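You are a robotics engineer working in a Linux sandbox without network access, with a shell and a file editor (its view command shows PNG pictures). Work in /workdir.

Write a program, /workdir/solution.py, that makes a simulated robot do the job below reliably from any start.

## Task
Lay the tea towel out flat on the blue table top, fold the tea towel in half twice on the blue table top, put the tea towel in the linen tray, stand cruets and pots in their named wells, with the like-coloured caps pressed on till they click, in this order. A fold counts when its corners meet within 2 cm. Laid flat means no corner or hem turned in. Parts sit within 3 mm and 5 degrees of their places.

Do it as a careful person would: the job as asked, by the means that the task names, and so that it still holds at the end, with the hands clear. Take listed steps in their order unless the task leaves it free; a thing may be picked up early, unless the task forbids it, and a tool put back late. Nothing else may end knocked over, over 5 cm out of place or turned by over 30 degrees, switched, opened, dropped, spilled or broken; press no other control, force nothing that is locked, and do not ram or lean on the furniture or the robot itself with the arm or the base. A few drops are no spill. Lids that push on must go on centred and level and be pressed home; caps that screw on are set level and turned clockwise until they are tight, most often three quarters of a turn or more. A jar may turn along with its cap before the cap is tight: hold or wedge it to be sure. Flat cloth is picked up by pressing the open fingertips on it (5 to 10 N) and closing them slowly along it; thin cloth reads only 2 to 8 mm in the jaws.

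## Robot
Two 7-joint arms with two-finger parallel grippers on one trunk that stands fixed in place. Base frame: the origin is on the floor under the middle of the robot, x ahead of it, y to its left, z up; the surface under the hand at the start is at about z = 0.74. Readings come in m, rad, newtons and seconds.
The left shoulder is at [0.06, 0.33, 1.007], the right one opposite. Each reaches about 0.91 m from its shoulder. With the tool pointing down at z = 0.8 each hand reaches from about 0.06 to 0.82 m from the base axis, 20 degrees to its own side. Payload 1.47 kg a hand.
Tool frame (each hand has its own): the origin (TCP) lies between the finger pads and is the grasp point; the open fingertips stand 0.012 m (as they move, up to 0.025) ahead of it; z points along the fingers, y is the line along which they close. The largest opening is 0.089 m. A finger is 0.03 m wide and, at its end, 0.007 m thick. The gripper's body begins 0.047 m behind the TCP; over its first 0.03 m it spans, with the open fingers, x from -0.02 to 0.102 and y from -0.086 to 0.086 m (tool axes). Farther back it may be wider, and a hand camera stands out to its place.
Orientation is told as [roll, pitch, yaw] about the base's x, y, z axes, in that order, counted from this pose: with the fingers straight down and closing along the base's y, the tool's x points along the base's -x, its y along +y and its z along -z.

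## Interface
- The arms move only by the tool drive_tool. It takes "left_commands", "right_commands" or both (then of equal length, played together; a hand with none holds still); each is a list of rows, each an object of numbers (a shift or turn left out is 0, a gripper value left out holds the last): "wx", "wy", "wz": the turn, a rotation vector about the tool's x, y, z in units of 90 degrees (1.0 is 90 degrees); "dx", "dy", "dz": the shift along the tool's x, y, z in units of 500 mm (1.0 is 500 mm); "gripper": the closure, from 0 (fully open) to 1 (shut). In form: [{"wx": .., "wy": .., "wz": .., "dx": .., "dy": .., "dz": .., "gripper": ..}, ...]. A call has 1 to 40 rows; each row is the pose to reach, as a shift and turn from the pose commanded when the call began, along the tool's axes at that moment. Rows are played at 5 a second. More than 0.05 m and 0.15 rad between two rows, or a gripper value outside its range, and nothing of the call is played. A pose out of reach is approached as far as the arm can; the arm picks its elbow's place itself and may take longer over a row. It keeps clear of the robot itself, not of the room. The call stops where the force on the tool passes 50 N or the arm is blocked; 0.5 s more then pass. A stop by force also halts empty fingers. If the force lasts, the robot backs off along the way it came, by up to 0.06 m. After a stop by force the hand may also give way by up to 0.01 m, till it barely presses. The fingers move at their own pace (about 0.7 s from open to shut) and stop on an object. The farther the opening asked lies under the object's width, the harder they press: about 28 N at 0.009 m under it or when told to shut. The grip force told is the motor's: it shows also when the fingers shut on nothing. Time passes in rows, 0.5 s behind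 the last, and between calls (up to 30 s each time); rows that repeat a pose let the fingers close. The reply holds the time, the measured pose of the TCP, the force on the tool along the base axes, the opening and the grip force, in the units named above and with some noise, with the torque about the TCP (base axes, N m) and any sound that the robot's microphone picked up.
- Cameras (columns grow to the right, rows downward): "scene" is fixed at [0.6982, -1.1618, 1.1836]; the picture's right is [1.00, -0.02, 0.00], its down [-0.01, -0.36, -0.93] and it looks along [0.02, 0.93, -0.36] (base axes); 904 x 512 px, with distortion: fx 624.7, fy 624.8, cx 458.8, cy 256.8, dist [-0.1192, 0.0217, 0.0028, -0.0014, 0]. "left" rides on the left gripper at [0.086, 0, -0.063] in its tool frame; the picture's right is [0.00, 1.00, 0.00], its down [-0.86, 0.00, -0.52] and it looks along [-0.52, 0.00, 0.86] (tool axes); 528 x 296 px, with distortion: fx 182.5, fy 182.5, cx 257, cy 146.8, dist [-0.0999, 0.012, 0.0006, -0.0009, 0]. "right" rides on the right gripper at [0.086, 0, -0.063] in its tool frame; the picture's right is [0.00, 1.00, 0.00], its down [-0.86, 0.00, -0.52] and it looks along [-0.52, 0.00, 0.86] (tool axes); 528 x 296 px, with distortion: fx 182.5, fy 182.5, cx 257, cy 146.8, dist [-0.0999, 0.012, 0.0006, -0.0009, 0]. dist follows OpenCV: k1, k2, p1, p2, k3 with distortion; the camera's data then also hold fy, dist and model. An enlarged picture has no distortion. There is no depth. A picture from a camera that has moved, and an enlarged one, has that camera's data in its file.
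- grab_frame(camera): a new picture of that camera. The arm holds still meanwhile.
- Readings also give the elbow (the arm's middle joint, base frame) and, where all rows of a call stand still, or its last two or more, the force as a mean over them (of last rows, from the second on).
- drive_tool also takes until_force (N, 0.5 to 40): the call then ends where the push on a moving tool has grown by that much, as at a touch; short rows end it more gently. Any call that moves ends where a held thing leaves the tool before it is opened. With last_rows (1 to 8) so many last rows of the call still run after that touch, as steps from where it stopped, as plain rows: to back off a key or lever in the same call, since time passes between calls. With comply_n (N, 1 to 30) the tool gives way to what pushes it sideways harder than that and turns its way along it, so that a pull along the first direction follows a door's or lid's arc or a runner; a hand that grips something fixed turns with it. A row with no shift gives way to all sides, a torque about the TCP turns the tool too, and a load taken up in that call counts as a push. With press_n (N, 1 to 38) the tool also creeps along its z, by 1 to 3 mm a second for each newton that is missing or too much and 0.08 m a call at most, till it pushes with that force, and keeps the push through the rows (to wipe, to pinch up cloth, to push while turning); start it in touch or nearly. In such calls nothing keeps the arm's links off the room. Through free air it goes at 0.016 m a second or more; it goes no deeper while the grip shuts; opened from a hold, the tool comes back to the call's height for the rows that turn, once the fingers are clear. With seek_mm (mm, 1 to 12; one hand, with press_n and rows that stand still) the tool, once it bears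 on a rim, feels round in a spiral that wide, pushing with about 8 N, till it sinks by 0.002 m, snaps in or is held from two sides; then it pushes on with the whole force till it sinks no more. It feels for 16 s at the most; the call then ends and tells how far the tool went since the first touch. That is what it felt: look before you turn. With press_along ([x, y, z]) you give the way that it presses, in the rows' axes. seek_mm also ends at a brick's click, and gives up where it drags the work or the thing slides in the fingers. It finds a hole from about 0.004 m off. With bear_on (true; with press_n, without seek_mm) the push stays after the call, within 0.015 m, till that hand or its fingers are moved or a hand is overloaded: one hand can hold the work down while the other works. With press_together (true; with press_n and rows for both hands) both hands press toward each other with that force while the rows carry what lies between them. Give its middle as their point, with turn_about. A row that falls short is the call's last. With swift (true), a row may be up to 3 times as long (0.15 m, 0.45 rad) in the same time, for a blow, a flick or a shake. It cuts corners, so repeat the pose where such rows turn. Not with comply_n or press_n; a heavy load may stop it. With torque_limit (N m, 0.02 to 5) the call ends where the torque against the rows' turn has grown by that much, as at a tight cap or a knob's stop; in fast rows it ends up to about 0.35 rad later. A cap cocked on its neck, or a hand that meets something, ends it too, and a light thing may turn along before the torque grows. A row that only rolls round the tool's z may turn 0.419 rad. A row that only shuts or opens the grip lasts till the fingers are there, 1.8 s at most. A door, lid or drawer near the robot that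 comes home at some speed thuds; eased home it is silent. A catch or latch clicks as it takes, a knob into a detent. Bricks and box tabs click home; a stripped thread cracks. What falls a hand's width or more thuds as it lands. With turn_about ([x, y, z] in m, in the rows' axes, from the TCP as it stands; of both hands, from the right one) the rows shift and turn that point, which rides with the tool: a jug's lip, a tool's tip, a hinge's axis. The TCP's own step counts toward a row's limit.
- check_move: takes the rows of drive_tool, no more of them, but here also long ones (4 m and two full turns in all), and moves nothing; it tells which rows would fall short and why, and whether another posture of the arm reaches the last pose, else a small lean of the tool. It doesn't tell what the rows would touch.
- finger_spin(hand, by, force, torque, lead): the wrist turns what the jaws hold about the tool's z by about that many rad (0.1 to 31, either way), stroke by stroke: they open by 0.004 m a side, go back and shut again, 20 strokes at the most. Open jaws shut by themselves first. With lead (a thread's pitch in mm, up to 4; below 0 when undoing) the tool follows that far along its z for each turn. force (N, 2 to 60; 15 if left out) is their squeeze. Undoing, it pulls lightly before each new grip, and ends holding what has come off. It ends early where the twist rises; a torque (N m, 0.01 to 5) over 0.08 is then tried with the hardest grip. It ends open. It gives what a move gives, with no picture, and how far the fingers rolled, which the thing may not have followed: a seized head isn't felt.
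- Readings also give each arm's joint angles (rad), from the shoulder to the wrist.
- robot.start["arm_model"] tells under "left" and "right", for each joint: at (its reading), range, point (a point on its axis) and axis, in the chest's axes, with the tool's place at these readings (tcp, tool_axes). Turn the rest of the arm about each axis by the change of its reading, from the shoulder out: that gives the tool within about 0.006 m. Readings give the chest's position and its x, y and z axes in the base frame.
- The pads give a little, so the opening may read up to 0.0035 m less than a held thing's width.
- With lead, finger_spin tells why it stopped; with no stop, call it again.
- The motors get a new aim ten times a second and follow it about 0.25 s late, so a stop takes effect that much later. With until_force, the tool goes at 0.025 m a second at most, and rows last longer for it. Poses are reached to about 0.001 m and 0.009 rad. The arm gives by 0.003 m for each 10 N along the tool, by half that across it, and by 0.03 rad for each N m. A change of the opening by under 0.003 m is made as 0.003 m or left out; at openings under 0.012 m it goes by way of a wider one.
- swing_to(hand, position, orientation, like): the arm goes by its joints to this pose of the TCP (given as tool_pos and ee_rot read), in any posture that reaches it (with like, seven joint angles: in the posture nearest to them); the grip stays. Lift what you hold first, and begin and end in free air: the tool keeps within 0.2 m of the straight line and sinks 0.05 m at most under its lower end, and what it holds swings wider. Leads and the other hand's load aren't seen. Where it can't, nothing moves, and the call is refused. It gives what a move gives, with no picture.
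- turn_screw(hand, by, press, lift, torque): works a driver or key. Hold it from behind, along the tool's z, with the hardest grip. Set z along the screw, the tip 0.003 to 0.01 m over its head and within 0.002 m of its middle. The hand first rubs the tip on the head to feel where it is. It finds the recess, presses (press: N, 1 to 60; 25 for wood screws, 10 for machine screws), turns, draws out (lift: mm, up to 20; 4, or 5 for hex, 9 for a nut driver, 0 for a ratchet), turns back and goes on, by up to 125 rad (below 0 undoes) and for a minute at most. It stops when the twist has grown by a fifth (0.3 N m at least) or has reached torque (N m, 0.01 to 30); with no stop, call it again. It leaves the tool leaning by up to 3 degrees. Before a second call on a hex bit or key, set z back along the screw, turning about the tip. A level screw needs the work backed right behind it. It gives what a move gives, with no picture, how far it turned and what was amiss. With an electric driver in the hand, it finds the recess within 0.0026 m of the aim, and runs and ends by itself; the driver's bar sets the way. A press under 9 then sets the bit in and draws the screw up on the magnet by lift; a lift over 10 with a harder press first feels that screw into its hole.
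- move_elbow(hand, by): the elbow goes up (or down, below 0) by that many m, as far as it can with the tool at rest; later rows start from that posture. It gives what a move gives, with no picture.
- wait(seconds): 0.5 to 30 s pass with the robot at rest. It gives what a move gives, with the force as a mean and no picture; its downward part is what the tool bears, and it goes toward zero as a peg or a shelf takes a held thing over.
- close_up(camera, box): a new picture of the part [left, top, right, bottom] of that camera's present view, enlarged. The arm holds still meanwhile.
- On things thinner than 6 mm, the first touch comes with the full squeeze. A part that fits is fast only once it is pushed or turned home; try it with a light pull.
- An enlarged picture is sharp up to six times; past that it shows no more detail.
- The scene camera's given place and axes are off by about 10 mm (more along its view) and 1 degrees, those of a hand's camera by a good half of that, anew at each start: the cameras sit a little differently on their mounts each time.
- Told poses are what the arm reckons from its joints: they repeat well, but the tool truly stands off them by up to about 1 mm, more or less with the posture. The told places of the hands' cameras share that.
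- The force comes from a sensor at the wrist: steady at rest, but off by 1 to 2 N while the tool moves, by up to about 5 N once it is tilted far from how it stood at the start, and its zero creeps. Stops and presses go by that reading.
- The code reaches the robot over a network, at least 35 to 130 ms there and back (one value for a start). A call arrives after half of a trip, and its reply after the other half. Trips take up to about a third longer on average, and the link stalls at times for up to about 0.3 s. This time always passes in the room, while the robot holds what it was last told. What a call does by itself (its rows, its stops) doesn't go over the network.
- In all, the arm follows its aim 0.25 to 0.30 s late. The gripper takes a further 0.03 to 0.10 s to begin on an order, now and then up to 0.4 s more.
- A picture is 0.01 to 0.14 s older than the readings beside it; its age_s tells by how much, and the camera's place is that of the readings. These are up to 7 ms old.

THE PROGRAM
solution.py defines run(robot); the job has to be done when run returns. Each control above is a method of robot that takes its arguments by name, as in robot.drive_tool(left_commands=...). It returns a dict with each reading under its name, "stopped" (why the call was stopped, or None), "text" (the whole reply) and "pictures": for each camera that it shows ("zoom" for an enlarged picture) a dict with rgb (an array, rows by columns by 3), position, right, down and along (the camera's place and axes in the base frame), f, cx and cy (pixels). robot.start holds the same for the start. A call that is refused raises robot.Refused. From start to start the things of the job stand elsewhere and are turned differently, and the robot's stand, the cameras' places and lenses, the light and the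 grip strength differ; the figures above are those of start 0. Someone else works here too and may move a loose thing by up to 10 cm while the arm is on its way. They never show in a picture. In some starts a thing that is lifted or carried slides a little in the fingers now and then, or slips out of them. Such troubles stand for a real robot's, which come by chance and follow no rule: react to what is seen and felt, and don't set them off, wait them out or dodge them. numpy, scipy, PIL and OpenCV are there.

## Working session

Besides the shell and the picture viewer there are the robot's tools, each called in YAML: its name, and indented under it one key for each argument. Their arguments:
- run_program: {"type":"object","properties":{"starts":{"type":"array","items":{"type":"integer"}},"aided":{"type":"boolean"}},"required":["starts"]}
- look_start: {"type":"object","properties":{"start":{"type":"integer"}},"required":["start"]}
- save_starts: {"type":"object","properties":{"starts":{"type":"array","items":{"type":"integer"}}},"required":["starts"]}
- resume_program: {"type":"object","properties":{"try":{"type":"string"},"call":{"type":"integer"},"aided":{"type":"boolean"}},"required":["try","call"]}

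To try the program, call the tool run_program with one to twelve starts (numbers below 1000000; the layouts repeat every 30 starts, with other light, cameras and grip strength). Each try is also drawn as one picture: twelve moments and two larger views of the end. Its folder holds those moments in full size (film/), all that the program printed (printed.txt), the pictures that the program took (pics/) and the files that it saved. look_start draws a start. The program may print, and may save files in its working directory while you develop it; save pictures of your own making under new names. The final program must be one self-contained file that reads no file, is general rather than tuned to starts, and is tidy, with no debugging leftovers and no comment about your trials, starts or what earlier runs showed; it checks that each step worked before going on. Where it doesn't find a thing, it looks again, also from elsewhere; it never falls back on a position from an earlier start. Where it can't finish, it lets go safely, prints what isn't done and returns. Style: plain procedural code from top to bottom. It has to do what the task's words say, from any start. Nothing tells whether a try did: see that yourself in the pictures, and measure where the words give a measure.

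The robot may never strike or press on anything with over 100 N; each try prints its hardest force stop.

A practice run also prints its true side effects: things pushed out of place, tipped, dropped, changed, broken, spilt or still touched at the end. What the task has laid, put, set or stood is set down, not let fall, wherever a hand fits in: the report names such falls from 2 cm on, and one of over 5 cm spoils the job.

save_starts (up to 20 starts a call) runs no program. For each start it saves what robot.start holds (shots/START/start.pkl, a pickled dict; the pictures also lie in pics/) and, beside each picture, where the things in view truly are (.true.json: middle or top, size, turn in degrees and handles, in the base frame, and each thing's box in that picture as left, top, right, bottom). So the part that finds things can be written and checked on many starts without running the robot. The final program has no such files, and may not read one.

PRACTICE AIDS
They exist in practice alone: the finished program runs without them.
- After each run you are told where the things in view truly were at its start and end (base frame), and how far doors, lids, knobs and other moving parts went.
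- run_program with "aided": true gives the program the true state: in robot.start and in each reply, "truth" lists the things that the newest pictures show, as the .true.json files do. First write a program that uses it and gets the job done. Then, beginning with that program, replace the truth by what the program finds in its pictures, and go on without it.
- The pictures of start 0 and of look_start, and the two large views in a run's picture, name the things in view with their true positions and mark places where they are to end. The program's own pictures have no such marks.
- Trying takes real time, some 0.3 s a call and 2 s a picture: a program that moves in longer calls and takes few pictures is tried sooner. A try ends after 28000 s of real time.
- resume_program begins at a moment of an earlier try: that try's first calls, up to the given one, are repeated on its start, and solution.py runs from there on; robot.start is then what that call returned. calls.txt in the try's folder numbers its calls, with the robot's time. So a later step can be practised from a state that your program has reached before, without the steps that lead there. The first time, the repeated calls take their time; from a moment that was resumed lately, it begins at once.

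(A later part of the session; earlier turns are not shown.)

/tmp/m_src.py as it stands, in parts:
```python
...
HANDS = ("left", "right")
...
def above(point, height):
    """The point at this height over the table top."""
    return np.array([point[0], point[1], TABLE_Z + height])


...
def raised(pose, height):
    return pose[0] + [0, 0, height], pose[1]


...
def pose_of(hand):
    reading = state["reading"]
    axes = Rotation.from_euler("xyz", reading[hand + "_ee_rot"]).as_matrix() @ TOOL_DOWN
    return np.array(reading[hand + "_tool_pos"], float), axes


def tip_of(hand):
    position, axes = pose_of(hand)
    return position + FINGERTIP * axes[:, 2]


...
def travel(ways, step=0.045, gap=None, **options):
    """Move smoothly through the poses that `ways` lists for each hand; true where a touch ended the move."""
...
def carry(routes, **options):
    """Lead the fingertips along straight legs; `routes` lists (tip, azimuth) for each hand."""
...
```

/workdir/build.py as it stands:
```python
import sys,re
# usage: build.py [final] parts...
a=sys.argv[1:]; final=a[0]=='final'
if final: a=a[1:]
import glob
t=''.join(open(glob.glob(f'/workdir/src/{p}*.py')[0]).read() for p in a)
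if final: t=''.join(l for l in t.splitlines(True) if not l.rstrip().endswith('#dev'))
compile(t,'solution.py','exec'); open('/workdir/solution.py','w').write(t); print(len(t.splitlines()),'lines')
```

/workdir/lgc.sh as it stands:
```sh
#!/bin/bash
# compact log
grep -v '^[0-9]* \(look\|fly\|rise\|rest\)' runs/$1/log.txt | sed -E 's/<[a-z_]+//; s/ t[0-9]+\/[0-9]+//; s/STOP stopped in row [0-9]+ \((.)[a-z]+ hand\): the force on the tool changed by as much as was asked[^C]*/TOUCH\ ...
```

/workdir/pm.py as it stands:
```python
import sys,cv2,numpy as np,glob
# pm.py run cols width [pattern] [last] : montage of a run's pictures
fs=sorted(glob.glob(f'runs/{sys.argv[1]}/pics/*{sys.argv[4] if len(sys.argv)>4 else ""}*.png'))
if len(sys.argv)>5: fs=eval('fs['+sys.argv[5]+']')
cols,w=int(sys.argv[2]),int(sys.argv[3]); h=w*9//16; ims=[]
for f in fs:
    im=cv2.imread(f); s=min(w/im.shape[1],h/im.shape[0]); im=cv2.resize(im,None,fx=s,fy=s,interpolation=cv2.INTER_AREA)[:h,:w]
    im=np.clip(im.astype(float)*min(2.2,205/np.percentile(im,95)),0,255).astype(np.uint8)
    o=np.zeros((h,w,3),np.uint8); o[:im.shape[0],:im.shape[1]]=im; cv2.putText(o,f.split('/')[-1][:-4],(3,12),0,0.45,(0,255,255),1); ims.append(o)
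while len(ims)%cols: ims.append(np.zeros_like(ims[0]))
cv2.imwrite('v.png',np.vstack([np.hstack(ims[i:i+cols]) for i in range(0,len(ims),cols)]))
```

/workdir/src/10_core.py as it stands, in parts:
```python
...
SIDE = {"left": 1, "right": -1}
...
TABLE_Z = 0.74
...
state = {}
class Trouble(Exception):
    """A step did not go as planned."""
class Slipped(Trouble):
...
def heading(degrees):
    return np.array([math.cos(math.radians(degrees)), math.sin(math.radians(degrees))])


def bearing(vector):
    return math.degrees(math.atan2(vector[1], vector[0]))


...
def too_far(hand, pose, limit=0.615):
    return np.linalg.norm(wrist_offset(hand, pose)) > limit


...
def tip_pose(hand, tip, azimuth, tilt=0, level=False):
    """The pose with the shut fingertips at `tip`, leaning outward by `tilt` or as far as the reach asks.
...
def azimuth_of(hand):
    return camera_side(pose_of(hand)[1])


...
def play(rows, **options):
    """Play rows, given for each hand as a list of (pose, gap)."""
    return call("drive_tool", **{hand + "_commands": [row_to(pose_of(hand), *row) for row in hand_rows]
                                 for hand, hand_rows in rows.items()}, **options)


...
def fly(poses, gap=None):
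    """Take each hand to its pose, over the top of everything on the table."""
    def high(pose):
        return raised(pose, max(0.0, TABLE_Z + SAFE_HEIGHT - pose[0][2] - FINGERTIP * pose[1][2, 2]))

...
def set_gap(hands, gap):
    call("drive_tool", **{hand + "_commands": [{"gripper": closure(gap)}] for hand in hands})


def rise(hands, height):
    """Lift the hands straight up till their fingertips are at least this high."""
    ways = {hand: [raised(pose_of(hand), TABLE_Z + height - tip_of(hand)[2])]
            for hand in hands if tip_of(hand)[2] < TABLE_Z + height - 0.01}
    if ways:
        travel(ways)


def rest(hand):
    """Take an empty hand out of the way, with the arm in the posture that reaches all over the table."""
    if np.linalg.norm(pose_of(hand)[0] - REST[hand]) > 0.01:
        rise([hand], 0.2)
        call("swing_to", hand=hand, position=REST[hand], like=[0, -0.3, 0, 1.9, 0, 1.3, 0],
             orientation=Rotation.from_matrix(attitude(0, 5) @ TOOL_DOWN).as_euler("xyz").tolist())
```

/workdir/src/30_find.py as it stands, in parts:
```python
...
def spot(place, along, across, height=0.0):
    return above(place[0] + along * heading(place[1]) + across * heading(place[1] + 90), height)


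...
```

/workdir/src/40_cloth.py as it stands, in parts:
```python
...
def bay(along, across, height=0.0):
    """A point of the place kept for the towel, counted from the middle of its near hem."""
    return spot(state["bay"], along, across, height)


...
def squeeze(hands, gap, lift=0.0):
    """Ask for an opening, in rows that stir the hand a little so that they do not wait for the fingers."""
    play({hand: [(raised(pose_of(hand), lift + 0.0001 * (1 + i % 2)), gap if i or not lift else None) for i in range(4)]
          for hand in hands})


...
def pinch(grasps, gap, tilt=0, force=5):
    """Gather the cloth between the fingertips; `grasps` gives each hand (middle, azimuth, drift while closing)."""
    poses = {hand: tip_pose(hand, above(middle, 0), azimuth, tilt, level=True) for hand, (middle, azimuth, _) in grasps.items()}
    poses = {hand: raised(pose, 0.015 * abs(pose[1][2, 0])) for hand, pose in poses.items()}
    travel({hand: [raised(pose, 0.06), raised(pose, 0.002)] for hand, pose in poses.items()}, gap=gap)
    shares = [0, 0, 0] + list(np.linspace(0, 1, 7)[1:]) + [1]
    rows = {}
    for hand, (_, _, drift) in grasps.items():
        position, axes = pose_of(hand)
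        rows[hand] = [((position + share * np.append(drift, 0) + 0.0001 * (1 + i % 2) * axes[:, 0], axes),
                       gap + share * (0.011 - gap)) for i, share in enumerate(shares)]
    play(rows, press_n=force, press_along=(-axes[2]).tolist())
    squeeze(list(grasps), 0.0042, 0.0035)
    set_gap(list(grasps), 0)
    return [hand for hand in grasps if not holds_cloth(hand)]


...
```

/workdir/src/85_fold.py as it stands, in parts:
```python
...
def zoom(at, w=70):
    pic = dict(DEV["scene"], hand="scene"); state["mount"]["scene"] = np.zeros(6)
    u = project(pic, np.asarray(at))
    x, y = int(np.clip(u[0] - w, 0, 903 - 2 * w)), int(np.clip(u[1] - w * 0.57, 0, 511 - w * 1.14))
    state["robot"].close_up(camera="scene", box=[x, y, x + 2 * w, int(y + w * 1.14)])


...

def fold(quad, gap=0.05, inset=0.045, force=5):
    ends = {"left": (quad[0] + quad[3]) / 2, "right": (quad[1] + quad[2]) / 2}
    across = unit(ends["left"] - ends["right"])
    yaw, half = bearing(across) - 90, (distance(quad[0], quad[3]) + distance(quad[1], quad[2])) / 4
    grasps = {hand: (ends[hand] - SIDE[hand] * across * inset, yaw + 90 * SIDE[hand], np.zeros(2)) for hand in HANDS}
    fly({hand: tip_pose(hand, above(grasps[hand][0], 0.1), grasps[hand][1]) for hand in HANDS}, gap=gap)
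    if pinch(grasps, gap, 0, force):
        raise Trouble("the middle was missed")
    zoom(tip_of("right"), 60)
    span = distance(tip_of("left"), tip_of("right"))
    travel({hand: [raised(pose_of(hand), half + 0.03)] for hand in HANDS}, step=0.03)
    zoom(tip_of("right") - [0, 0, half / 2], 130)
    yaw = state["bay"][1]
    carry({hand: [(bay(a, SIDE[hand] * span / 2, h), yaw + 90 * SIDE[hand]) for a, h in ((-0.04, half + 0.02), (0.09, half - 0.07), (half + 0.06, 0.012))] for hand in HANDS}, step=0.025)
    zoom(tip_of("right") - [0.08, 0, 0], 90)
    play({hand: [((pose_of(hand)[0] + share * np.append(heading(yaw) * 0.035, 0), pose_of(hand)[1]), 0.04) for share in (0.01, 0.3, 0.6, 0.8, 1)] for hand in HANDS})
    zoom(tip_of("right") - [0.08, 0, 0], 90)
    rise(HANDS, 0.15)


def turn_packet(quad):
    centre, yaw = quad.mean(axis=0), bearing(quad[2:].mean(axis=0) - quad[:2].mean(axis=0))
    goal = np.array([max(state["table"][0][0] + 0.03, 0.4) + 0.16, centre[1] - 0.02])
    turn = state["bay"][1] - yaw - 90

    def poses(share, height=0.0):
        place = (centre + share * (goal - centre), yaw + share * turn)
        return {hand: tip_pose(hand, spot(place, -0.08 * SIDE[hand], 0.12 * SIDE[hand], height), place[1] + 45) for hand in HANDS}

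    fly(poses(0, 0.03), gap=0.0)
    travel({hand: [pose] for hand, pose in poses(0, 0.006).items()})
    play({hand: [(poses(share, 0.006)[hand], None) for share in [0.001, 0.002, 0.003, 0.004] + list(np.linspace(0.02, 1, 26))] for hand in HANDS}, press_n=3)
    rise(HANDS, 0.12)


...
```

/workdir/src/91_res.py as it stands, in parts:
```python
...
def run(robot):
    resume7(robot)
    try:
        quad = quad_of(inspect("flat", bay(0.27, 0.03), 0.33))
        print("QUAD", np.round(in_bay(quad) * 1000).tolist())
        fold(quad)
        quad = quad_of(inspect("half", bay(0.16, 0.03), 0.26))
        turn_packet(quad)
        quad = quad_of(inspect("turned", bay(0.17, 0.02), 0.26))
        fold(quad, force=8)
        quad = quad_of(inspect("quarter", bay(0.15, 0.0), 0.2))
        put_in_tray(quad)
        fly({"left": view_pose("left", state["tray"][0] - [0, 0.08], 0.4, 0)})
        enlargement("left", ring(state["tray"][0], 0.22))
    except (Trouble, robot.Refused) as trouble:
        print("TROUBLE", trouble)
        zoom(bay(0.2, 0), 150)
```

resume_program:
  try: "023_start7"
  call: 182
  aided: true

```text
start 7: the program ran to its end; ended at 333 s after 13 calls; force stops 0; side effects: tea towel is still touched; picture: runs/031_start7/film.png
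truly, at the start (base frame, m): tea towel middle [0.634, 0.037, 0.758], its own corners [[0.765, 0.062, 0.741], [0.675, 0.086, 0.741], [0.514, -0.063, 0.777], [0.531, -0.071, 0.758]], 22% lying open; blue table top top [0.78, 0.05, 0.74], turned 90.0 degrees; linen tray top [0.695, 0.412, 0.745], turned -174.0 degrees; wooden cruet stand middle [0.734, -0.323, 0.752], turned -91.0 degrees; oil cruet middle [0.601, -0.362, 0.791], turned 176.0 degrees; vinegar cruet middle [0.496, -0.307, 0.791], turned 77.0 degrees; salt pot middle [0.538, -0.413, 0.77], turned -29.0 degrees; pepper pot middle [0.613, -0.167, 0.77], turned -3.0 degrees; green cruet cap middle [0.635, -0.446, 0.75], turned 177.0 degrees; purple cruet cap middle [0.73, -0.172, 0.75], turned 51.0 degrees; red thumb nut middle [0.57, -0.59, 0.748], turned 90.0 degrees; red thumb nut middle [0.66, -0.59, 0.748], turned 90.0 degrees; silver trough middle [0.55, -0.653, 0.748], turned -90.0 degrees
truly, at the end (base frame, m): tea towel middle [0.727, 0.029, 0.848], its own corners [[0.697, -0.137, 0.753], [0.69, 0.169, 0.741], [0.751, 0.183, 0.741], [0.755, -0.125, 0.76]], 10% lying open; blue table top top [0.78, 0.05, 0.74], turned 90.0 degrees; linen tray top [0.695, 0.412, 0.745], turned -174.0 degrees; wooden cruet stand middle [0.734, -0.323, 0.752], turned -91.0 degrees; oil cruet middle [0.601, -0.362, 0.791], turned 176.0 degrees; vinegar cruet middle [0.486, -0.325, 0.791], turned 78.0 degrees; salt pot middle [0.538, -0.413, 0.77], turned -29.0 degrees; pepper pot middle [0.577, -0.246, 0.77], turned -2.0 degrees; green cruet cap middle [0.635, -0.446, 0.75], turned 177.0 degrees; purple cruet cap middle [0.475, -0.225, 0.75], turned 25.0 degrees; linen tray middle [0.695, 0.412, 0.765],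 turned -174.0 degrees
```

```bash
cd /workdir; ./lgc.sh 031_start7 200; python3 pm.py 031_start7 4 470 zoom 0:30
```

```text
1 resume7 C[[42,-126,2],[40,189,3],[507,192,10],[489,-117,15]] o0.98
LOOK flat [[42, -126], [40, 189], [507, 192], [489, -117]] 0.98
QUAD [[37.0, 186.0], [41.0, -119.0], [513.0, -114.0], [511.0, 200.0]]
7 pinch L[726,148,768] F[0,0,0] g49.6/0 R[729,-80,771] F[0,1,0] g49.6/0 C[[42,-126,2],[40,189,3],[507,192,10],[489,-117,15]] o0.98
8 pinch L[727,150,766] F[-1,-1,5] g9.6/2 R[730,-80,770] F[0,1,4] g10.0/0 C[[64,-129,2],[59,187,3],[492,195,10],[477,-115,16]] o0.91
9 squeeze L[727,150,766] F[0,0,0] g3.2/0 R[730,-80,770] F[0,1,2] g3.6/6 C[[71,-135,2],[58,180,3],[492,193,10],[475,-116,15]] o0.91
10 set_gap L[727,150,766] F[0,0,0] g2.0/28 R[730,-80,770] F[0,1,2] g3.6/5 C[[71,-135,2],[58,180,3],[492,193,10],[475,-116,15]] o0.91
12 fold L[726,150,973] F[0,0,0] g2.0/28 R[729,-80,986] F[0,1,0] g2.0/28 !!left hand out of reach,approached as far as the arm can: row 8 (row 8: the arm is stretched; short by 0.01 m and 0.0 rad) C[[2
TROUBLE the left hand did not get where it was sent
```

View /workdir/v.png

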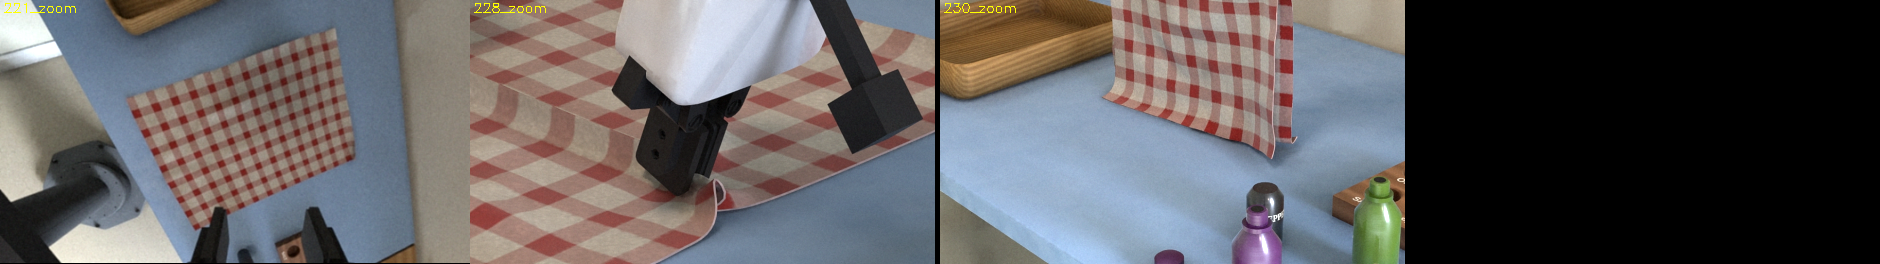

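```bash
cd /workdir; python3 - <<'E'
s=open('/workdir/src/85_fold.py').read()
s=s.replace('''    travel({hand: [raised(pose_of(hand), half + 0.03)] for hand in HANDS}, step=0.03)
''','''    carry({hand: [(above(tip_of(hand), half + 0.01), grasps[hand][1])] for hand in HANDS}, step=0.03)
''').replace("(-0.04, half + 0.02)","(-0.04, half + 0.01)")
open('/workdir/src/85_fold.py','w').write(s)
E
python3 build.py 10 20 30 35 40 50 80 85 91
```

```text
1453 lines
```

resume_program:
  try: "023_start7"
  call: 182
  aided: true

```text
start 7: the program ran to its end; ended at 334 s after 19 calls; force stops 0; side effects: none; picture: runs/032_start7/film.png
truly, at the start (base frame, m): tea towel middle [0.634, 0.037, 0.758], its own corners [[0.765, 0.062, 0.741], [0.675, 0.086, 0.741], [0.514, -0.063, 0.777], [0.531, -0.071, 0.758]], 22% lying open; blue table top top [0.78, 0.05, 0.74], turned 90.0 degrees; linen tray top [0.695, 0.412, 0.745], turned -174.0 degrees; wooden cruet stand middle [0.734, -0.323, 0.752], turned -91.0 degrees; oil cruet middle [0.601, -0.362, 0.791], turned 176.0 degrees; vinegar cruet middle [0.496, -0.307, 0.791], turned 77.0 degrees; salt pot middle [0.538, -0.413, 0.77], turned -29.0 degrees; pepper pot middle [0.613, -0.167, 0.77], turned -3.0 degrees; green cruet cap middle [0.635, -0.446, 0.75], turned 177.0 degrees; purple cruet cap middle [0.73, -0.172, 0.75], turned 51.0 degrees; red thumb nut middle [0.57, -0.59, 0.748], turned 90.0 degrees; red thumb nut middle [0.66, -0.59, 0.748], turned 90.0 degrees; silver trough middle [0.55, -0.653, 0.748], turned -90.0 degrees
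truly, at the end (base frame, m): tea towel middle [0.652, -0.006, 0.742], its own corners [[0.551, -0.176, 0.742], [0.534, 0.137, 0.745], [0.542, 0.16, 0.741], [0.565, -0.126, 0.742]], 51% lying open; blue table top top [0.78, 0.05, 0.74], turned 90.0 degrees; linen tray top [0.695, 0.412, 0.745], turned -174.0 degrees; wooden cruet stand middle [0.734, -0.323, 0.752], turned -91.0 degrees; oil cruet middle [0.601, -0.362, 0.791], turned 176.0 degrees; vinegar cruet middle [0.486, -0.325, 0.791], turned 78.0 degrees; salt pot middle [0.538, -0.413, 0.77], turned -29.0 degrees; pepper pot middle [0.577, -0.246, 0.77], turned -2.0 degrees; green cruet cap middle [0.635, -0.446, 0.75], turned 177.0 degrees; purple cruet cap middle [0.475, -0.225, 0.75], turned 25.0 degrees; linen tray middle [0.695, 0.412, 0.765], turned -174.0 degrees
```

```bash
cd /workdir; ./lgc.sh 032_start7 200; python3 pm.py 032_start7 4 470 zoom 0:30
```

```text
1 resume7 C[[42,-126,2],[40,189,3],[507,192,10],[489,-117,15]] o0.98
LOOK flat [[42, -126], [40, 189], [507, 192], [489, -117]] 0.98
QUAD [[37.0, 187.0], [41.0, -119.0], [512.0, -112.0], [509.0, 200.0]]
7 pinch L[726,148,768] F[0,0,0] g49.6/0 R[727,-79,770] F[0,1,0] g49.6/0 C[[42,-126,2],[40,189,3],[507,192,10],[489,-117,15]] o0.98
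8 pinch L[726,149,766] F[-1,0,5] g10.8/2 R[729,-78,770] F[0,1,5] g12.0/4 C[[63,-127,2],[59,189,3],[491,196,10],[479,-114,15]] o0.92
9 squeeze L[726,150,766] F[0,0,1] g3.6/0 R[728,-79,770] F[0,1,2] g2.4/2 C[[71,-135,2],[57,181,3],[492,192,10],[472,-118,15]] o0.91
10 set_gap L[726,150,766] F[0,0,0] g2.0/28 R[728,-79,770] F[0,1,1] g2.0/28 C[[71,-135,2],[57,181,3],[492,192,10],[472,-118,15]] o0.91
12 fold L[722,150,1010] F[0,-1,0] g2.0/29 R[721,-74,1010] F[1,0,0] g2.0/28 C[[255,-137,45],[269,172,21],[306,191,31],[317,-114,48]] o0.08
14 fold L[746,111,777] F[0,-1,1] g2.0/28 R[746,-111,778] F[0,0,0] g2.0/28 C[[99,-176,2],[82,137,5],[90,160,1],[113,-126,2]] o0.48
16 fold L[782,111,777] F[0,0,0] g40.4/0 R[782,-110,778] F[0,0,0] g40.0/0 C[[99,-176,2],[82,137,5],[90,160,1],[113,-126,2]] o0.51
TROUBLE the left hand did not get where it was sent
```

View /workdir/v.png

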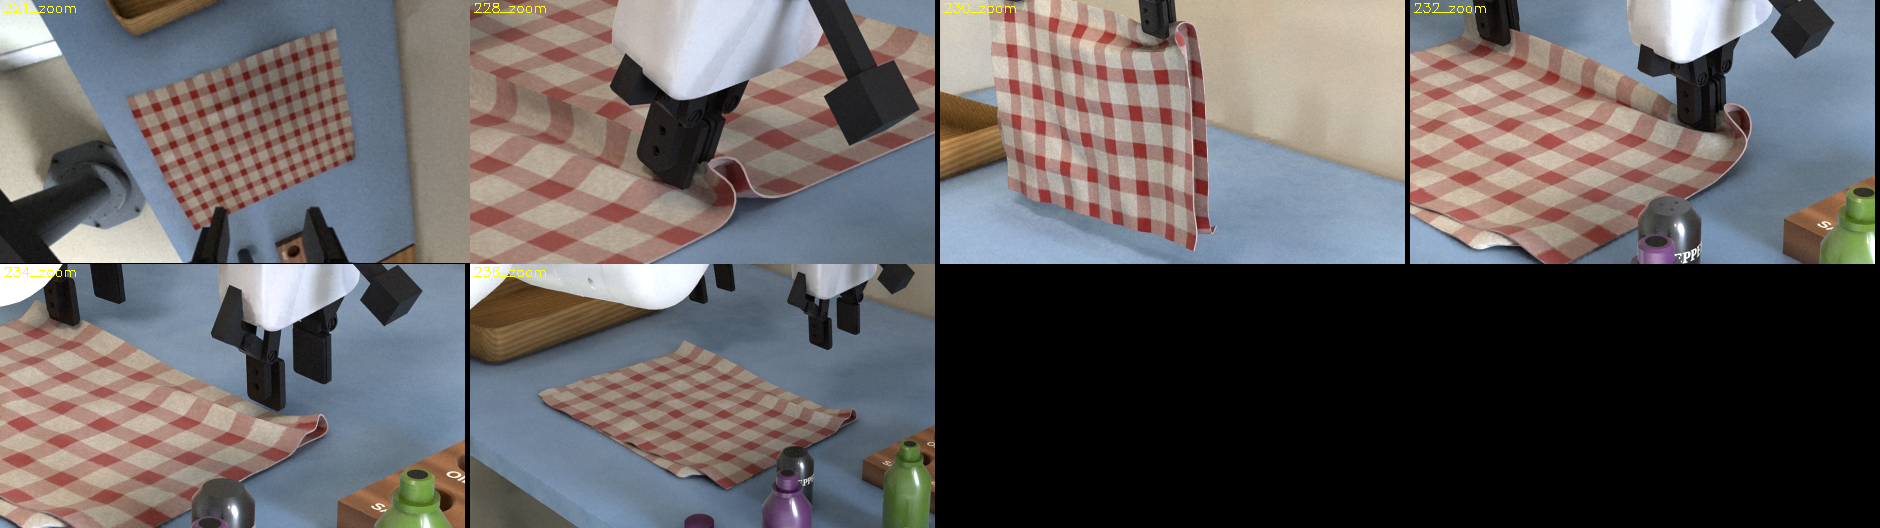

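```bash
cd /workdir; python3 - <<'E'
s=open('/workdir/src/85_fold.py').read()
a=s.index('def fold('); b=s.index('def turn_packet')
s=s[:a]+'''def place_of(quad):
    """The middle and heading of a quadrilateral, its length along that heading and its width."""
    along, across = quad[2] + quad[3] - quad[0] - quad[1], quad[0] + quad[3] - quad[1] - quad[2]
    return (quad.mean(axis=0), bearing(along + [across[1], -across[0]])), np.linalg.norm(along) / 2, np.linalg.norm(across) / 2


def fold(quad, gap=0.044, inset=0.04, force=6):
    place, length, width = place_of(quad)
    yaw, half, span = place[1], length / 2, width - 2 * inset
    grasps = {hand: (spot(place, 0, SIDE[hand] * span / 2)[:2], yaw + 90 * SIDE[hand], np.zeros(2)) for hand in HANDS}
    fly({hand: tip_pose(hand, above(grasps[hand][0], 0.1), grasps[hand][1]) for hand in HANDS}, gap=gap)
    if pinch(grasps, gap, 0, force):
        raise Trouble("the middle was missed")
    zoom(tip_of("right"), 60)
    carry({hand: [(spot(place, -half / 4, SIDE[hand] * span / 2, half + 0.01), grasps[hand][1])] for hand in HANDS}, step=0.03)
    zoom(tip_of("right") - [0, 0, half / 2], 130)
    origin, yaw = state["bay"]
    start = origin - heading(yaw) * (origin[0] - state["table"][0][0] + 0.05) / heading(yaw)[0]
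    carry({hand: [(above(start + [0, SIDE[hand] * span / 2], h), yaw + 90 * SIDE[hand]) for h in (half + 0.01, half - 0.07)] for hand in HANDS}, step=0.04)
    zoom(tip_of("right") - [0, 0, half / 2], 130)
    carry({hand: [(bay(a, SIDE[hand] * span / 2, h), yaw + 90 * SIDE[hand]) for a, h in ((half - 0.09, 0.05), (half - 0.02, 0.012))] for hand in HANDS}, step=0.025)
    zoom(tip_of("right") - [0.08, 0, 0], 90)
    play({hand: [((pose_of(hand)[0] + share * np.append(heading(yaw) * 0.035, 0), pose_of(hand)[1]), 0.04) for share in (0.01, 0.3, 0.6, 0.8, 1)] for hand in HANDS})
    rise(HANDS, 0.15)


'''+s[b:]
open('/workdir/src/85_fold.py','w').write(s)
s=open('/workdir/src/40_cloth.py').read()
s=s.replace("gap + share * (0.011 - gap))","gap + share * (0.002 - gap))").replace("list(np.linspace(0, 1, 7)[1:]) + [1]","list(np.linspace(0, 1, 8)[1:]) + [1, 1]").replace("    squeeze(list(grasps), 0.0042, 0.0035)\n","    squeeze(list(grasps), 0.0, 0.003)\n").replace("    set_gap(list(grasps), 0)\n    return [hand","    return [hand")
open('/workdir/src/40_cloth.py','w').write(s)
s=open('/workdir/src/10_core.py').read()
a=s.index('def rise('); b=s.index('def rest(')
s=s[:a]+'''def rise(hands, height):
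    """Lift the hands straight up till their fingertips are at least this high."""
    poses = {hand: raised(pose_of(hand), TABLE_Z + height - tip_of(hand)[2])
             for hand in hands if tip_of(hand)[2] < TABLE_Z + height - 0.01}
    if poses:
        travel({hand: [tip_pose(hand, above(tip_of(hand), height), azimuth_of(hand)) if too_far(hand, pose) else pose]
                for hand, pose in poses.items()})


'''+s[b:]
open('/workdir/src/10_core.py','w').write(s)
E
python3 build.py 10 20 30 35 40 50 80 85 91
```

```text
1459 lines
```

resume_program:
  try: "023_start7"
  call: 182
  aided: true

```text
start 7: the program ran to its end; ended at 428 s after 61 calls; force stops 0; side effects: none; picture: runs/033_start7/film.png
truly, at the start (base frame, m): tea towel middle [0.634, 0.037, 0.758], its own corners [[0.765, 0.062, 0.741], [0.675, 0.086, 0.741], [0.514, -0.063, 0.777], [0.531, -0.071, 0.758]], 22% lying open; blue table top top [0.78, 0.05, 0.74], turned 90.0 degrees; linen tray top [0.695, 0.412, 0.745], turned -174.0 degrees; wooden cruet stand middle [0.734, -0.323, 0.752], turned -91.0 degrees; oil cruet middle [0.601, -0.362, 0.791], turned 176.0 degrees; vinegar cruet middle [0.496, -0.307, 0.791], turned 77.0 degrees; salt pot middle [0.538, -0.413, 0.77], turned -29.0 degrees; pepper pot middle [0.613, -0.167, 0.77], turned -3.0 degrees; green cruet cap middle [0.635, -0.446, 0.75], turned 177.0 degrees; purple cruet cap middle [0.73, -0.172, 0.75], turned 51.0 degrees; red thumb nut middle [0.57, -0.59, 0.748], turned 90.0 degrees; red thumb nut middle [0.66, -0.59, 0.748], turned 90.0 degrees; silver trough middle [0.55, -0.653, 0.748], turned -90.0 degrees
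truly, at the end (base frame, m): tea towel middle [0.687, 0.337, 0.765], its own corners [[0.652, 0.357, 0.748], [0.67, 0.346, 0.746], [0.755, 0.145, 0.745], [0.62, 0.169, 0.741]], 32% lying open; blue table top top [0.78, 0.05, 0.74], turned 90.0 degrees; linen tray top [0.695, 0.412, 0.745], turned -174.0 degrees; wooden cruet stand middle [0.734, -0.323, 0.752], turned -91.0 degrees; oil cruet middle [0.601, -0.362, 0.791], turned 176.0 degrees; vinegar cruet middle [0.486, -0.325, 0.791], turned 78.0 degrees; salt pot middle [0.538, -0.413, 0.77], turned -29.0 degrees; pepper pot middle [0.577, -0.246, 0.77], turned -2.0 degrees; green cruet cap middle [0.635, -0.446, 0.75], turned 177.0 degrees; purple cruet cap middle [0.475, -0.225, 0.75], turned 25.0 degrees; linen tray middle [0.695, 0.412, 0.765], turned -174.0 degrees; red thumb nut middle [0.57, -0.59, 0.748], turned 90.0 degrees; silver trough middle [0.55, -0.653, 0.748], turned -90.0 degrees
```

```bash
cd /workdir; ./lgc.sh 033_start7 200; python3 pm.py 033_start7 4 470 zoom 0:30
```

```text
1 resume7 C[[42,-126,2],[40,189,3],[507,192,10],[489,-117,15]] o0.98
LOOK flat [[42, -126], [40, 189], [507, 192], [489, -117]] 0.98
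QUAD [[37.0, 186.0], [41.0, -119.0], [512.0, -114.0], [510.0, 199.0]]
7 pinch L[725,153,767] F[0,0,0] g43.6/0 R[728,-85,770] F[0,1,0] g43.6/0 C[[42,-126,2],[40,189,3],[507,192,10],[489,-117,15]] o0.98
8 pinch L[726,154,766] F[1,-1,6] g2.4/28 R[729,-84,770] F[1,1,5] g2.4/10 C[[66,-132,2],[57,184,3],[490,197,10],[479,-114,16]] o0.92
9 squeeze L[725,154,766] F[1,-1,3] g2.4/28 R[729,-84,770] F[0,1,2] g2.0/9 C[[69,-134,2],[57,182,3],[489,197,10],[478,-113,16]] o0.92
11 fold L[666,152,1009] F[0,-1,0] g2.4/28 R[667,-79,1009] F[0,0,0] g2.0/9 C[[195,-134,36],[202,177,22],[232,198,31],[243,-107,31]] o0.08
13 fold L[377,114,930] F[0,-1,0] g2.4/28 R[377,-114,929] F[0,0,0] g2.0/9 C[[-109,-170,-41],[-93,139,-57],[-66,159,-49],[-63,-145,-49]] o0.07
15 fold L[669,114,777] F[0,-1,1] g2.4/28 R[669,-113,778] F[0,1,2] g2.0/9 C[[9,-171,2],[1,144,6],[11,171,1],[-19,-145,1]] o0.50
17 fold L[704,114,777] F[0,-1,0] g40.4/0 R[703,-114,776] F[0,0,0] g40.0/0 C[[8,-171,2],[2,144,6],[11,171,1],[-19,-144,1]] o0.52
LOOK half [[8, -171], [2, 144], [11, 171], [-19, -144]] 0.52
24 turn_packet L[497,130,771] F[0,0,0] g0.0/21 R[630,-126,771] F[0,0,0] g0.0/23 C[[8,-171,2],[2,144,6],[11,171,1],[-19,-144,1]] o0.52
25 turn_packet L[734,64,768] F[-1,0,3] g0.0/21 R[498,-100,767] F[1,-2,4] g0.0/23 C[[-18,65,2],[295,108,6],[322,102,1],[5,95,1]] o0.52
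LOOK turned [[-18, 65], [295, 109], [322, 102], [5, 95]] 0.52
33 pinch L[609,60,767] F[0,0,0] g44.0/0 R[620,-97,767] F[0,0,0] g43.6/0 C[[-18,65,2],[295,108,6],[322,102,1],[5,95,1]] o0.52
34 pinch L[610,59,767] F[-2,0,8] g2.4/14 R[620,-96,767] F[-1,0,8] g2.0/28 C[[1,67,3],[273,109,5],[318,100,1],[22,95,1]] o0.47
35 squeeze L[610,59,767] F[0,-1,4] g2.4/15 R[620,-96,767] F[1,0,4] g2.0/27 C[[1,67,3],[273,109,5],[318,100,1],[22,95,1]] o0.47
37 fold L[568,58,937] F[0,-1,0] g2.4/14 R[579,-100,937] F[0,0,0] g2.0/28 C[[100,76,16],[109,91,48],[255,-4,1],[40,18,1]] o0.22
39 fold L[377,78,860] F[0,0,0] g2.4/15 R[376,-77,860] F[0,-1,0] g2.0/27 C[[-76,98,-62],[-61,109,-30],[99,-80,1],[2,24,1]] o0.22
41 fold L[596,77,777] F[0,0,0] g2.4/14 R[597,-78,777] F[0,0,0] g2.0/28 C[[-11,99,1],[26,116,1],[132,-91,1],[23,22,1]] o0.27
43 fold L[631,76,776] F[0,-1,0] g39.2/0 R[632,-78,777] F[0,0,0] g40.0/0 C[[-11,99,1],[26,116,1],[129,-93,1],[23,22,1]] o0.29
LOOK quarter [[-11, 99], [26, 116], [128, -93], [23, 22]] 0.29
50 pinch L[581,-2,767] F[0,-1,0] g50.4/0 C[[-11,99,1],[26,116,1],[128,-93,1],[23,22,1]] o0.29
51 pinch L[582,-5,767] F[-3,0,10] g11.6/23 C[[4,96,1],[41,116,1],[143,-92,1],[40,24,1]] o0.26
52 squeeze L[582,-4,767] F[0,-2,6] g11.6/22 C[[4,97,1],[41,116,1],[144,-92,1],[40,24,1]] o0.26
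54 put_in_tray L[706,283,983] F[0,-1,0] g10.8/21 C[[209,295,82],[231,293,52],[263,41,1],[162,146,1]] o0.22
56 put_in_tray L[691,473,785] F[0,-1,4] g2.4/27 C[[202,359,17],[221,350,6],[303,144,5],[169,168,1]] o0.31
58 set_gap L[691,473,785] F[0,0,0] g50.4/0 C[[201,356,7],[219,345,6],[303,145,5],[168,169,1]] o0.31
```

View /workdir/v.png

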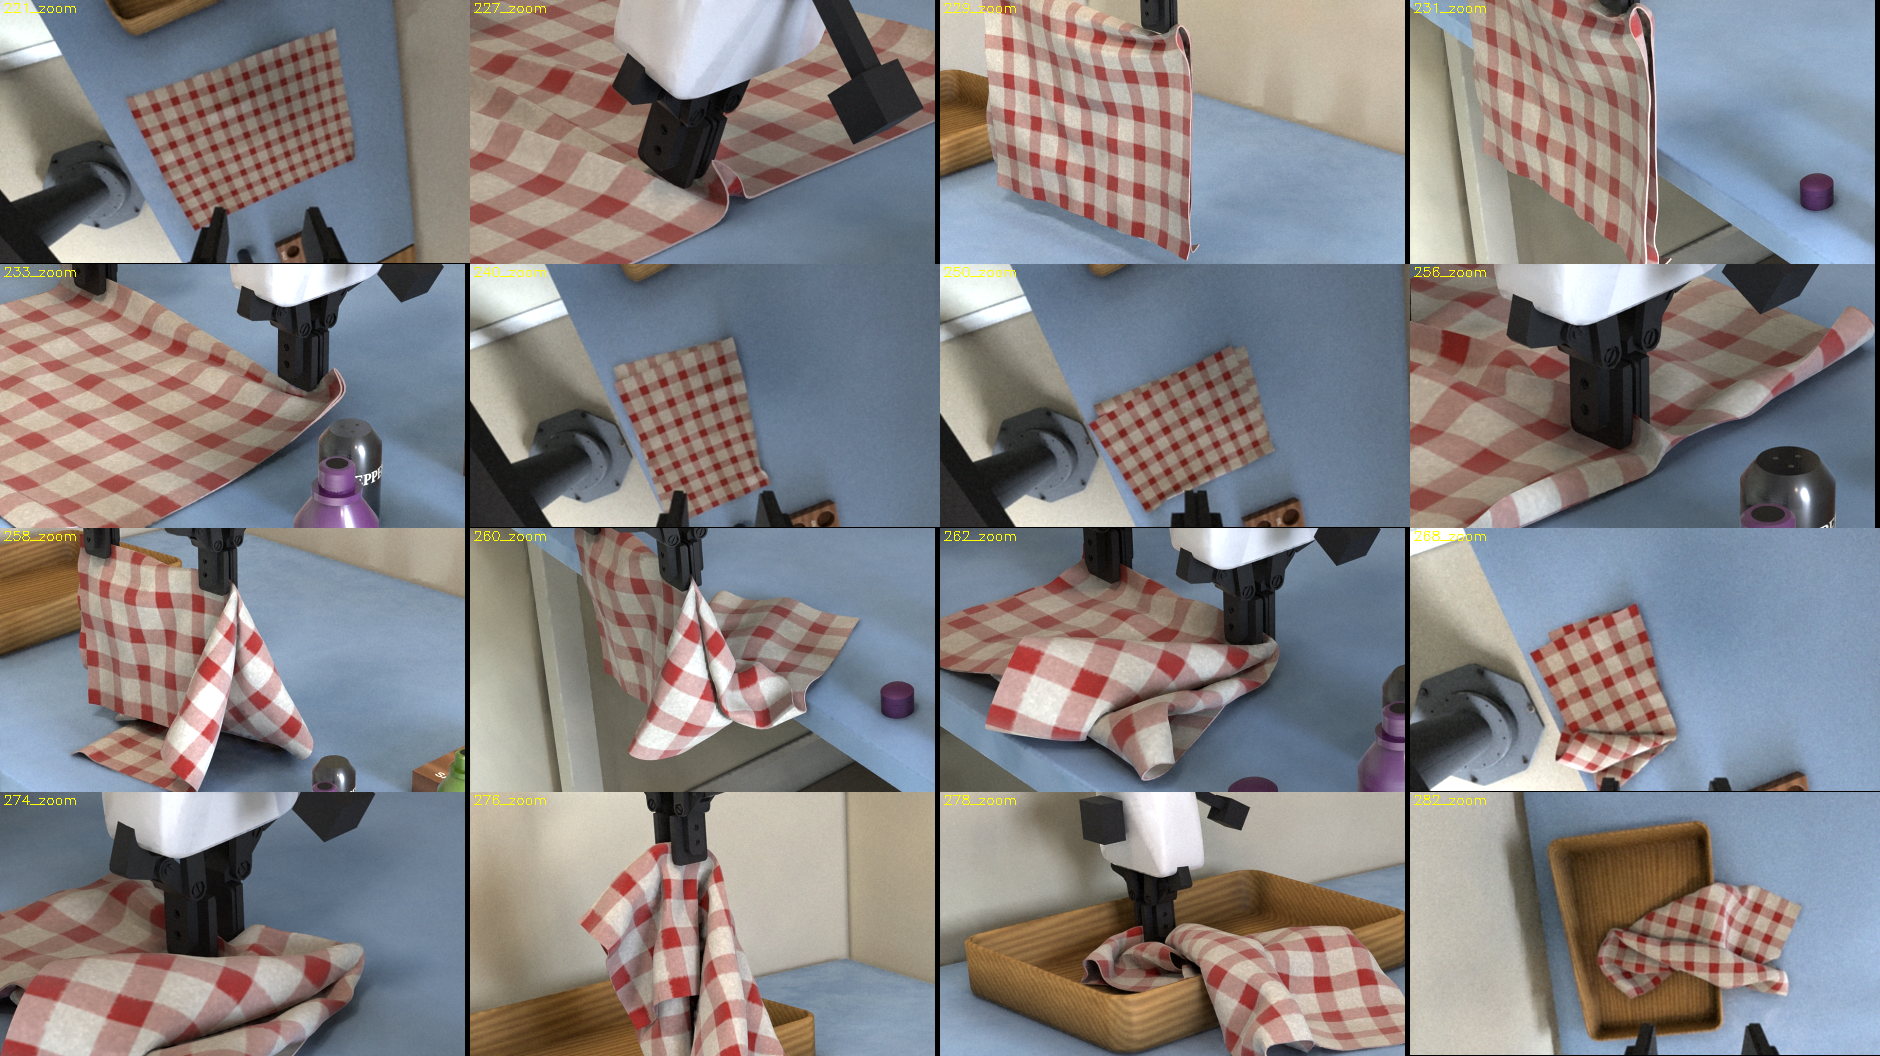

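```bash
cd /workdir; python3 - <<'E'
s=open('/workdir/src/85_fold.py').read()
s=s.replace("def fold(quad, gap=0.044, inset=0.04, force=6):","def fold(quad, gap=0.08, inset=0.035, force=8, shift=0.0):")
s=s.replace("spot(place, 0, SIDE[hand] * span / 2)[:2]","spot(place, shift, SIDE[hand] * span / 2)[:2]")
s=s.replace('''    zoom(tip_of("right") - [0, 0, half / 2], 130)
    origin''','''    origin''').replace('''    zoom(tip_of("right") - [0.08, 0, 0], 90)
    play(''','''    play(''').replace("(half - 0.09, 0.05), (half - 0.02, 0.012)","(half - 0.1, 0.05), (half - 0.03, 0.012)").replace("* 0.035, 0), pose_of(hand)[1]), 0.04)","* 0.05, 0), pose_of(hand)[1]), 0.06)")
open('/workdir/src/85_fold.py','w').write(s)
s=open('/workdir/src/91_res.py').read()
s=s.replace('''        fold(quad)
''','''        fold(quad, shift=0.004)
''').replace('fold(quad, force=8)','fold(quad, force=10)')
open('/workdir/src/91_res.py','w').write(s)
s=open('/workdir/src/40_cloth.py').read()
s=s.replace("list(np.linspace(0, 1, 8)[1:]) + [1, 1]","list(np.linspace(0, 1, round(gap / 0.006) + 1)[1:]) + [1, 1]")
open('/workdir/src/40_cloth.py','w').write(s)
E
python3 build.py 10 20 30 35 40 50 80 85 91
```

```text
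1457 lines
```

resume_program:
  try: "023_start7"
  call: 182
  aided: true

```text
start 7: the program ran to its end; ended at 426 s after 57 calls; force stops 0; side effects: none; picture: runs/034_start7/film.png
truly, at the start (base frame, m): tea towel middle [0.634, 0.037, 0.758], its own corners [[0.765, 0.062, 0.741], [0.675, 0.086, 0.741], [0.514, -0.063, 0.777], [0.531, -0.071, 0.758]], 22% lying open; blue table top top [0.78, 0.05, 0.74], turned 90.0 degrees; linen tray top [0.695, 0.412, 0.745], turned -174.0 degrees; wooden cruet stand middle [0.734, -0.323, 0.752], turned -91.0 degrees; oil cruet middle [0.601, -0.362, 0.791], turned 176.0 degrees; vinegar cruet middle [0.496, -0.307, 0.791], turned 77.0 degrees; salt pot middle [0.538, -0.413, 0.77], turned -29.0 degrees; pepper pot middle [0.613, -0.167, 0.77], turned -3.0 degrees; green cruet cap middle [0.635, -0.446, 0.75], turned 177.0 degrees; purple cruet cap middle [0.73, -0.172, 0.75], turned 51.0 degrees; red thumb nut middle [0.57, -0.59, 0.748], turned 90.0 degrees; red thumb nut middle [0.66, -0.59, 0.748], turned 90.0 degrees; silver trough middle [0.55, -0.653, 0.748], turned -90.0 degrees
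truly, at the end (base frame, m): tea towel middle [0.693, 0.434, 0.754], its own corners [[0.647, 0.326, 0.754], [0.622, 0.348, 0.746], [0.629, 0.334, 0.752], [0.654, 0.329, 0.746]], 23% lying open; blue table top top [0.78, 0.05, 0.74], turned 90.0 degrees; linen tray top [0.695, 0.412, 0.745], turned -174.0 degrees; wooden cruet stand middle [0.734, -0.323, 0.752], turned -91.0 degrees; oil cruet middle [0.601, -0.362, 0.791], turned 176.0 degrees; vinegar cruet middle [0.486, -0.325, 0.791], turned 78.0 degrees; salt pot middle [0.538, -0.413, 0.77], turned -29.0 degrees; pepper pot middle [0.577, -0.246, 0.77], turned -2.0 degrees; green cruet cap middle [0.635, -0.446, 0.75], turned 177.0 degrees; purple cruet cap middle [0.475, -0.225, 0.75], turned 25.0 degrees; linen tray middle [0.695, 0.412, 0.765], turned -174.0 degrees; red thumb nut middle [0.57, -0.59, 0.748], turned 90.0 degrees; silver trough middle [0.55, -0.653, 0.748], turned -90.0 degrees
```

```bash
cd /workdir; ./lgc.sh 034_start7 200; python3 pm.py 034_start7 4 470 zoom 0:30
```

```text
1 resume7 C[[42,-126,2],[40,189,3],[507,192,10],[489,-117,15]] o0.98
LOOK flat [[42, -126], [40, 189], [507, 192], [489, -117]] 0.98
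QUAD [[36.0, 186.0], [41.0, -118.0], [512.0, -113.0], [510.0, 200.0]]
7 pinch L[730,158,768] F[0,0,0] g79.6/0 R[733,-91,772] F[0,1,0] g79.6/0 C[[42,-126,2],[40,189,3],[507,192,10],[489,-117,15]] o0.98
8 pinch L[731,161,766] F[-1,0,8] g2.8/14 R[735,-90,770] F[-2,1,10] g4.0/9 C[[94,-138,2],[75,178,3],[479,190,10],[449,-119,15]] o0.83
9 squeeze L[731,161,766] F[1,-1,4] g2.4/14 R[735,-90,770] F[1,2,5] g4.0/8 C[[94,-138,2],[75,178,3],[479,190,10],[449,-119,15]] o0.83
11 fold L[665,158,1008] F[0,0,0] g2.4/13 R[668,-83,1008] F[0,0,0] g3.6/7 C[[214,-142,60],[215,171,35],[236,180,41],[245,-123,72]] o0.08
12 fold L[377,120,930] F[0,-1,0] g2.4/13 R[377,-119,930] F[0,0,0] g3.6/7 C[[-86,-181,-16],[-96,133,-42],[-66,143,-39],[-58,-160,-7]] o0.08
14 fold L[659,117,778] F[0,0,1] g2.8/14 R[659,-120,779] F[0,0,0] g3.6/7 C[[23,-178,5],[7,136,6],[12,149,1],[17,-167,1]] o0.44
15 fold L[709,117,778] F[0,0,0] g60.0/0 R[709,-120,779] F[1,0,0] g59.6/0 C[[23,-178,7],[6,136,6],[11,149,1],[17,-167,1]] o0.50
LOOK half [[23, -178], [6, 136], [11, 149], [17, -167]] 0.5
22 turn_packet L[493,109,770] F[0,0,0] g0.0/23 R[663,-124,771] F[0,0,0] g0.0/22 C[[23,-178,7],[6,136,6],[11,149,1],[17,-167,1]] o0.50
23 turn_packet L[734,53,768] F[0,0,3] g0.0/23 R[497,-109,768] F[0,-1,3] g0.0/22 C[[-1,79,6],[314,88,5],[326,83,1],[9,84,1]] o0.49
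LOOK turned [[-1, 79], [314, 88], [326, 83], [9, 84]] 0.5
31 pinch L[618,52,767] F[0,-1,0] g80.0/0 R[618,-111,767] F[0,-1,0] g80.0/0 C[[-1,79,6],[314,88,6],[326,83,1],[9,84,1]] o0.50
32 pinch L[620,50,767] F[1,-1,11] g6.4/15 R[619,-110,767] F[-2,0,10] g7.6/20 C[[40,83,8],[279,86,6],[293,83,1],[49,87,1]] o0.38
33 squeeze L[619,50,767] F[2,-2,6] g5.6/28 R[619,-110,768] F[0,1,6] g7.6/21 C[[40,83,7],[278,86,6],[292,82,1],[49,87,1]] o0.38
35 fold L[575,53,931] F[0,-4,0] g5.6/28 R[576,-110,932] F[0,3,0] g7.2/20 C[[114,90,43],[145,82,58],[132,75,40],[136,79,38]] o0.08
36 fold L[377,81,856] F[0,-5,0] g5.6/28 R[377,-82,857] F[0,4,0] g7.2/20 C[[-88,117,-32],[-59,107,-17],[-71,101,-35],[-67,105,-37]] o0.08
38 fold L[583,81,778] F[-1,-3,1] g5.6/28 R[583,-81,778] F[-1,2,3] g7.6/21 C[[7,120,2],[33,105,1],[14,99,1],[5,116,1]] o0.22
39 fold L[632,83,776] F[0,0,0] g59.6/0 R[633,-84,776] F[0,0,0] g59.6/1 C[[12,103,4],[37,91,1],[19,83,2],[10,99,1]] o0.25
LOOK quarter [[11, 103], [37, 91], [19, 83], [10, 99]] 0.26
46 pinch L[609,-2,768] F[0,0,0] g49.6/0 C[[11,103,5],[37,91,1],[19,83,2],[10,99,1]] o0.27
47 pinch L[610,-5,769] F[-1,-2,9] g6.0/17 C[[33,98,3],[59,86,1],[41,78,2],[31,94,1]] o0.22
48 squeeze L[610,-4,769] F[-1,-2,5] g6.0/16 C[[33,98,3],[59,86,1],[41,78,2],[31,94,1]] o0.22
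50 put_in_tray L[709,283,982] F[0,-1,0] g5.2/28 C[[205,233,88],[206,248,95],[217,248,82],[198,245,81]] o0.10
52 put_in_tray L[687,472,783] F[0,-1,1] g5.2/27 E[304,369,1174] J[-8,46,-7,81,6,53,-10] C[[200,329,15],[172,350,6],[181,336,12],[206,333,6]] o0.20
54 set_gap L[687,472,783] F[0,0,0] g50.0/0 E[304,369,1173] J[-8,46,-7,81,6,53,-10] C[[195,325,14],[170,348,6],[177,334,12],[202,329,6]] o0.23
```

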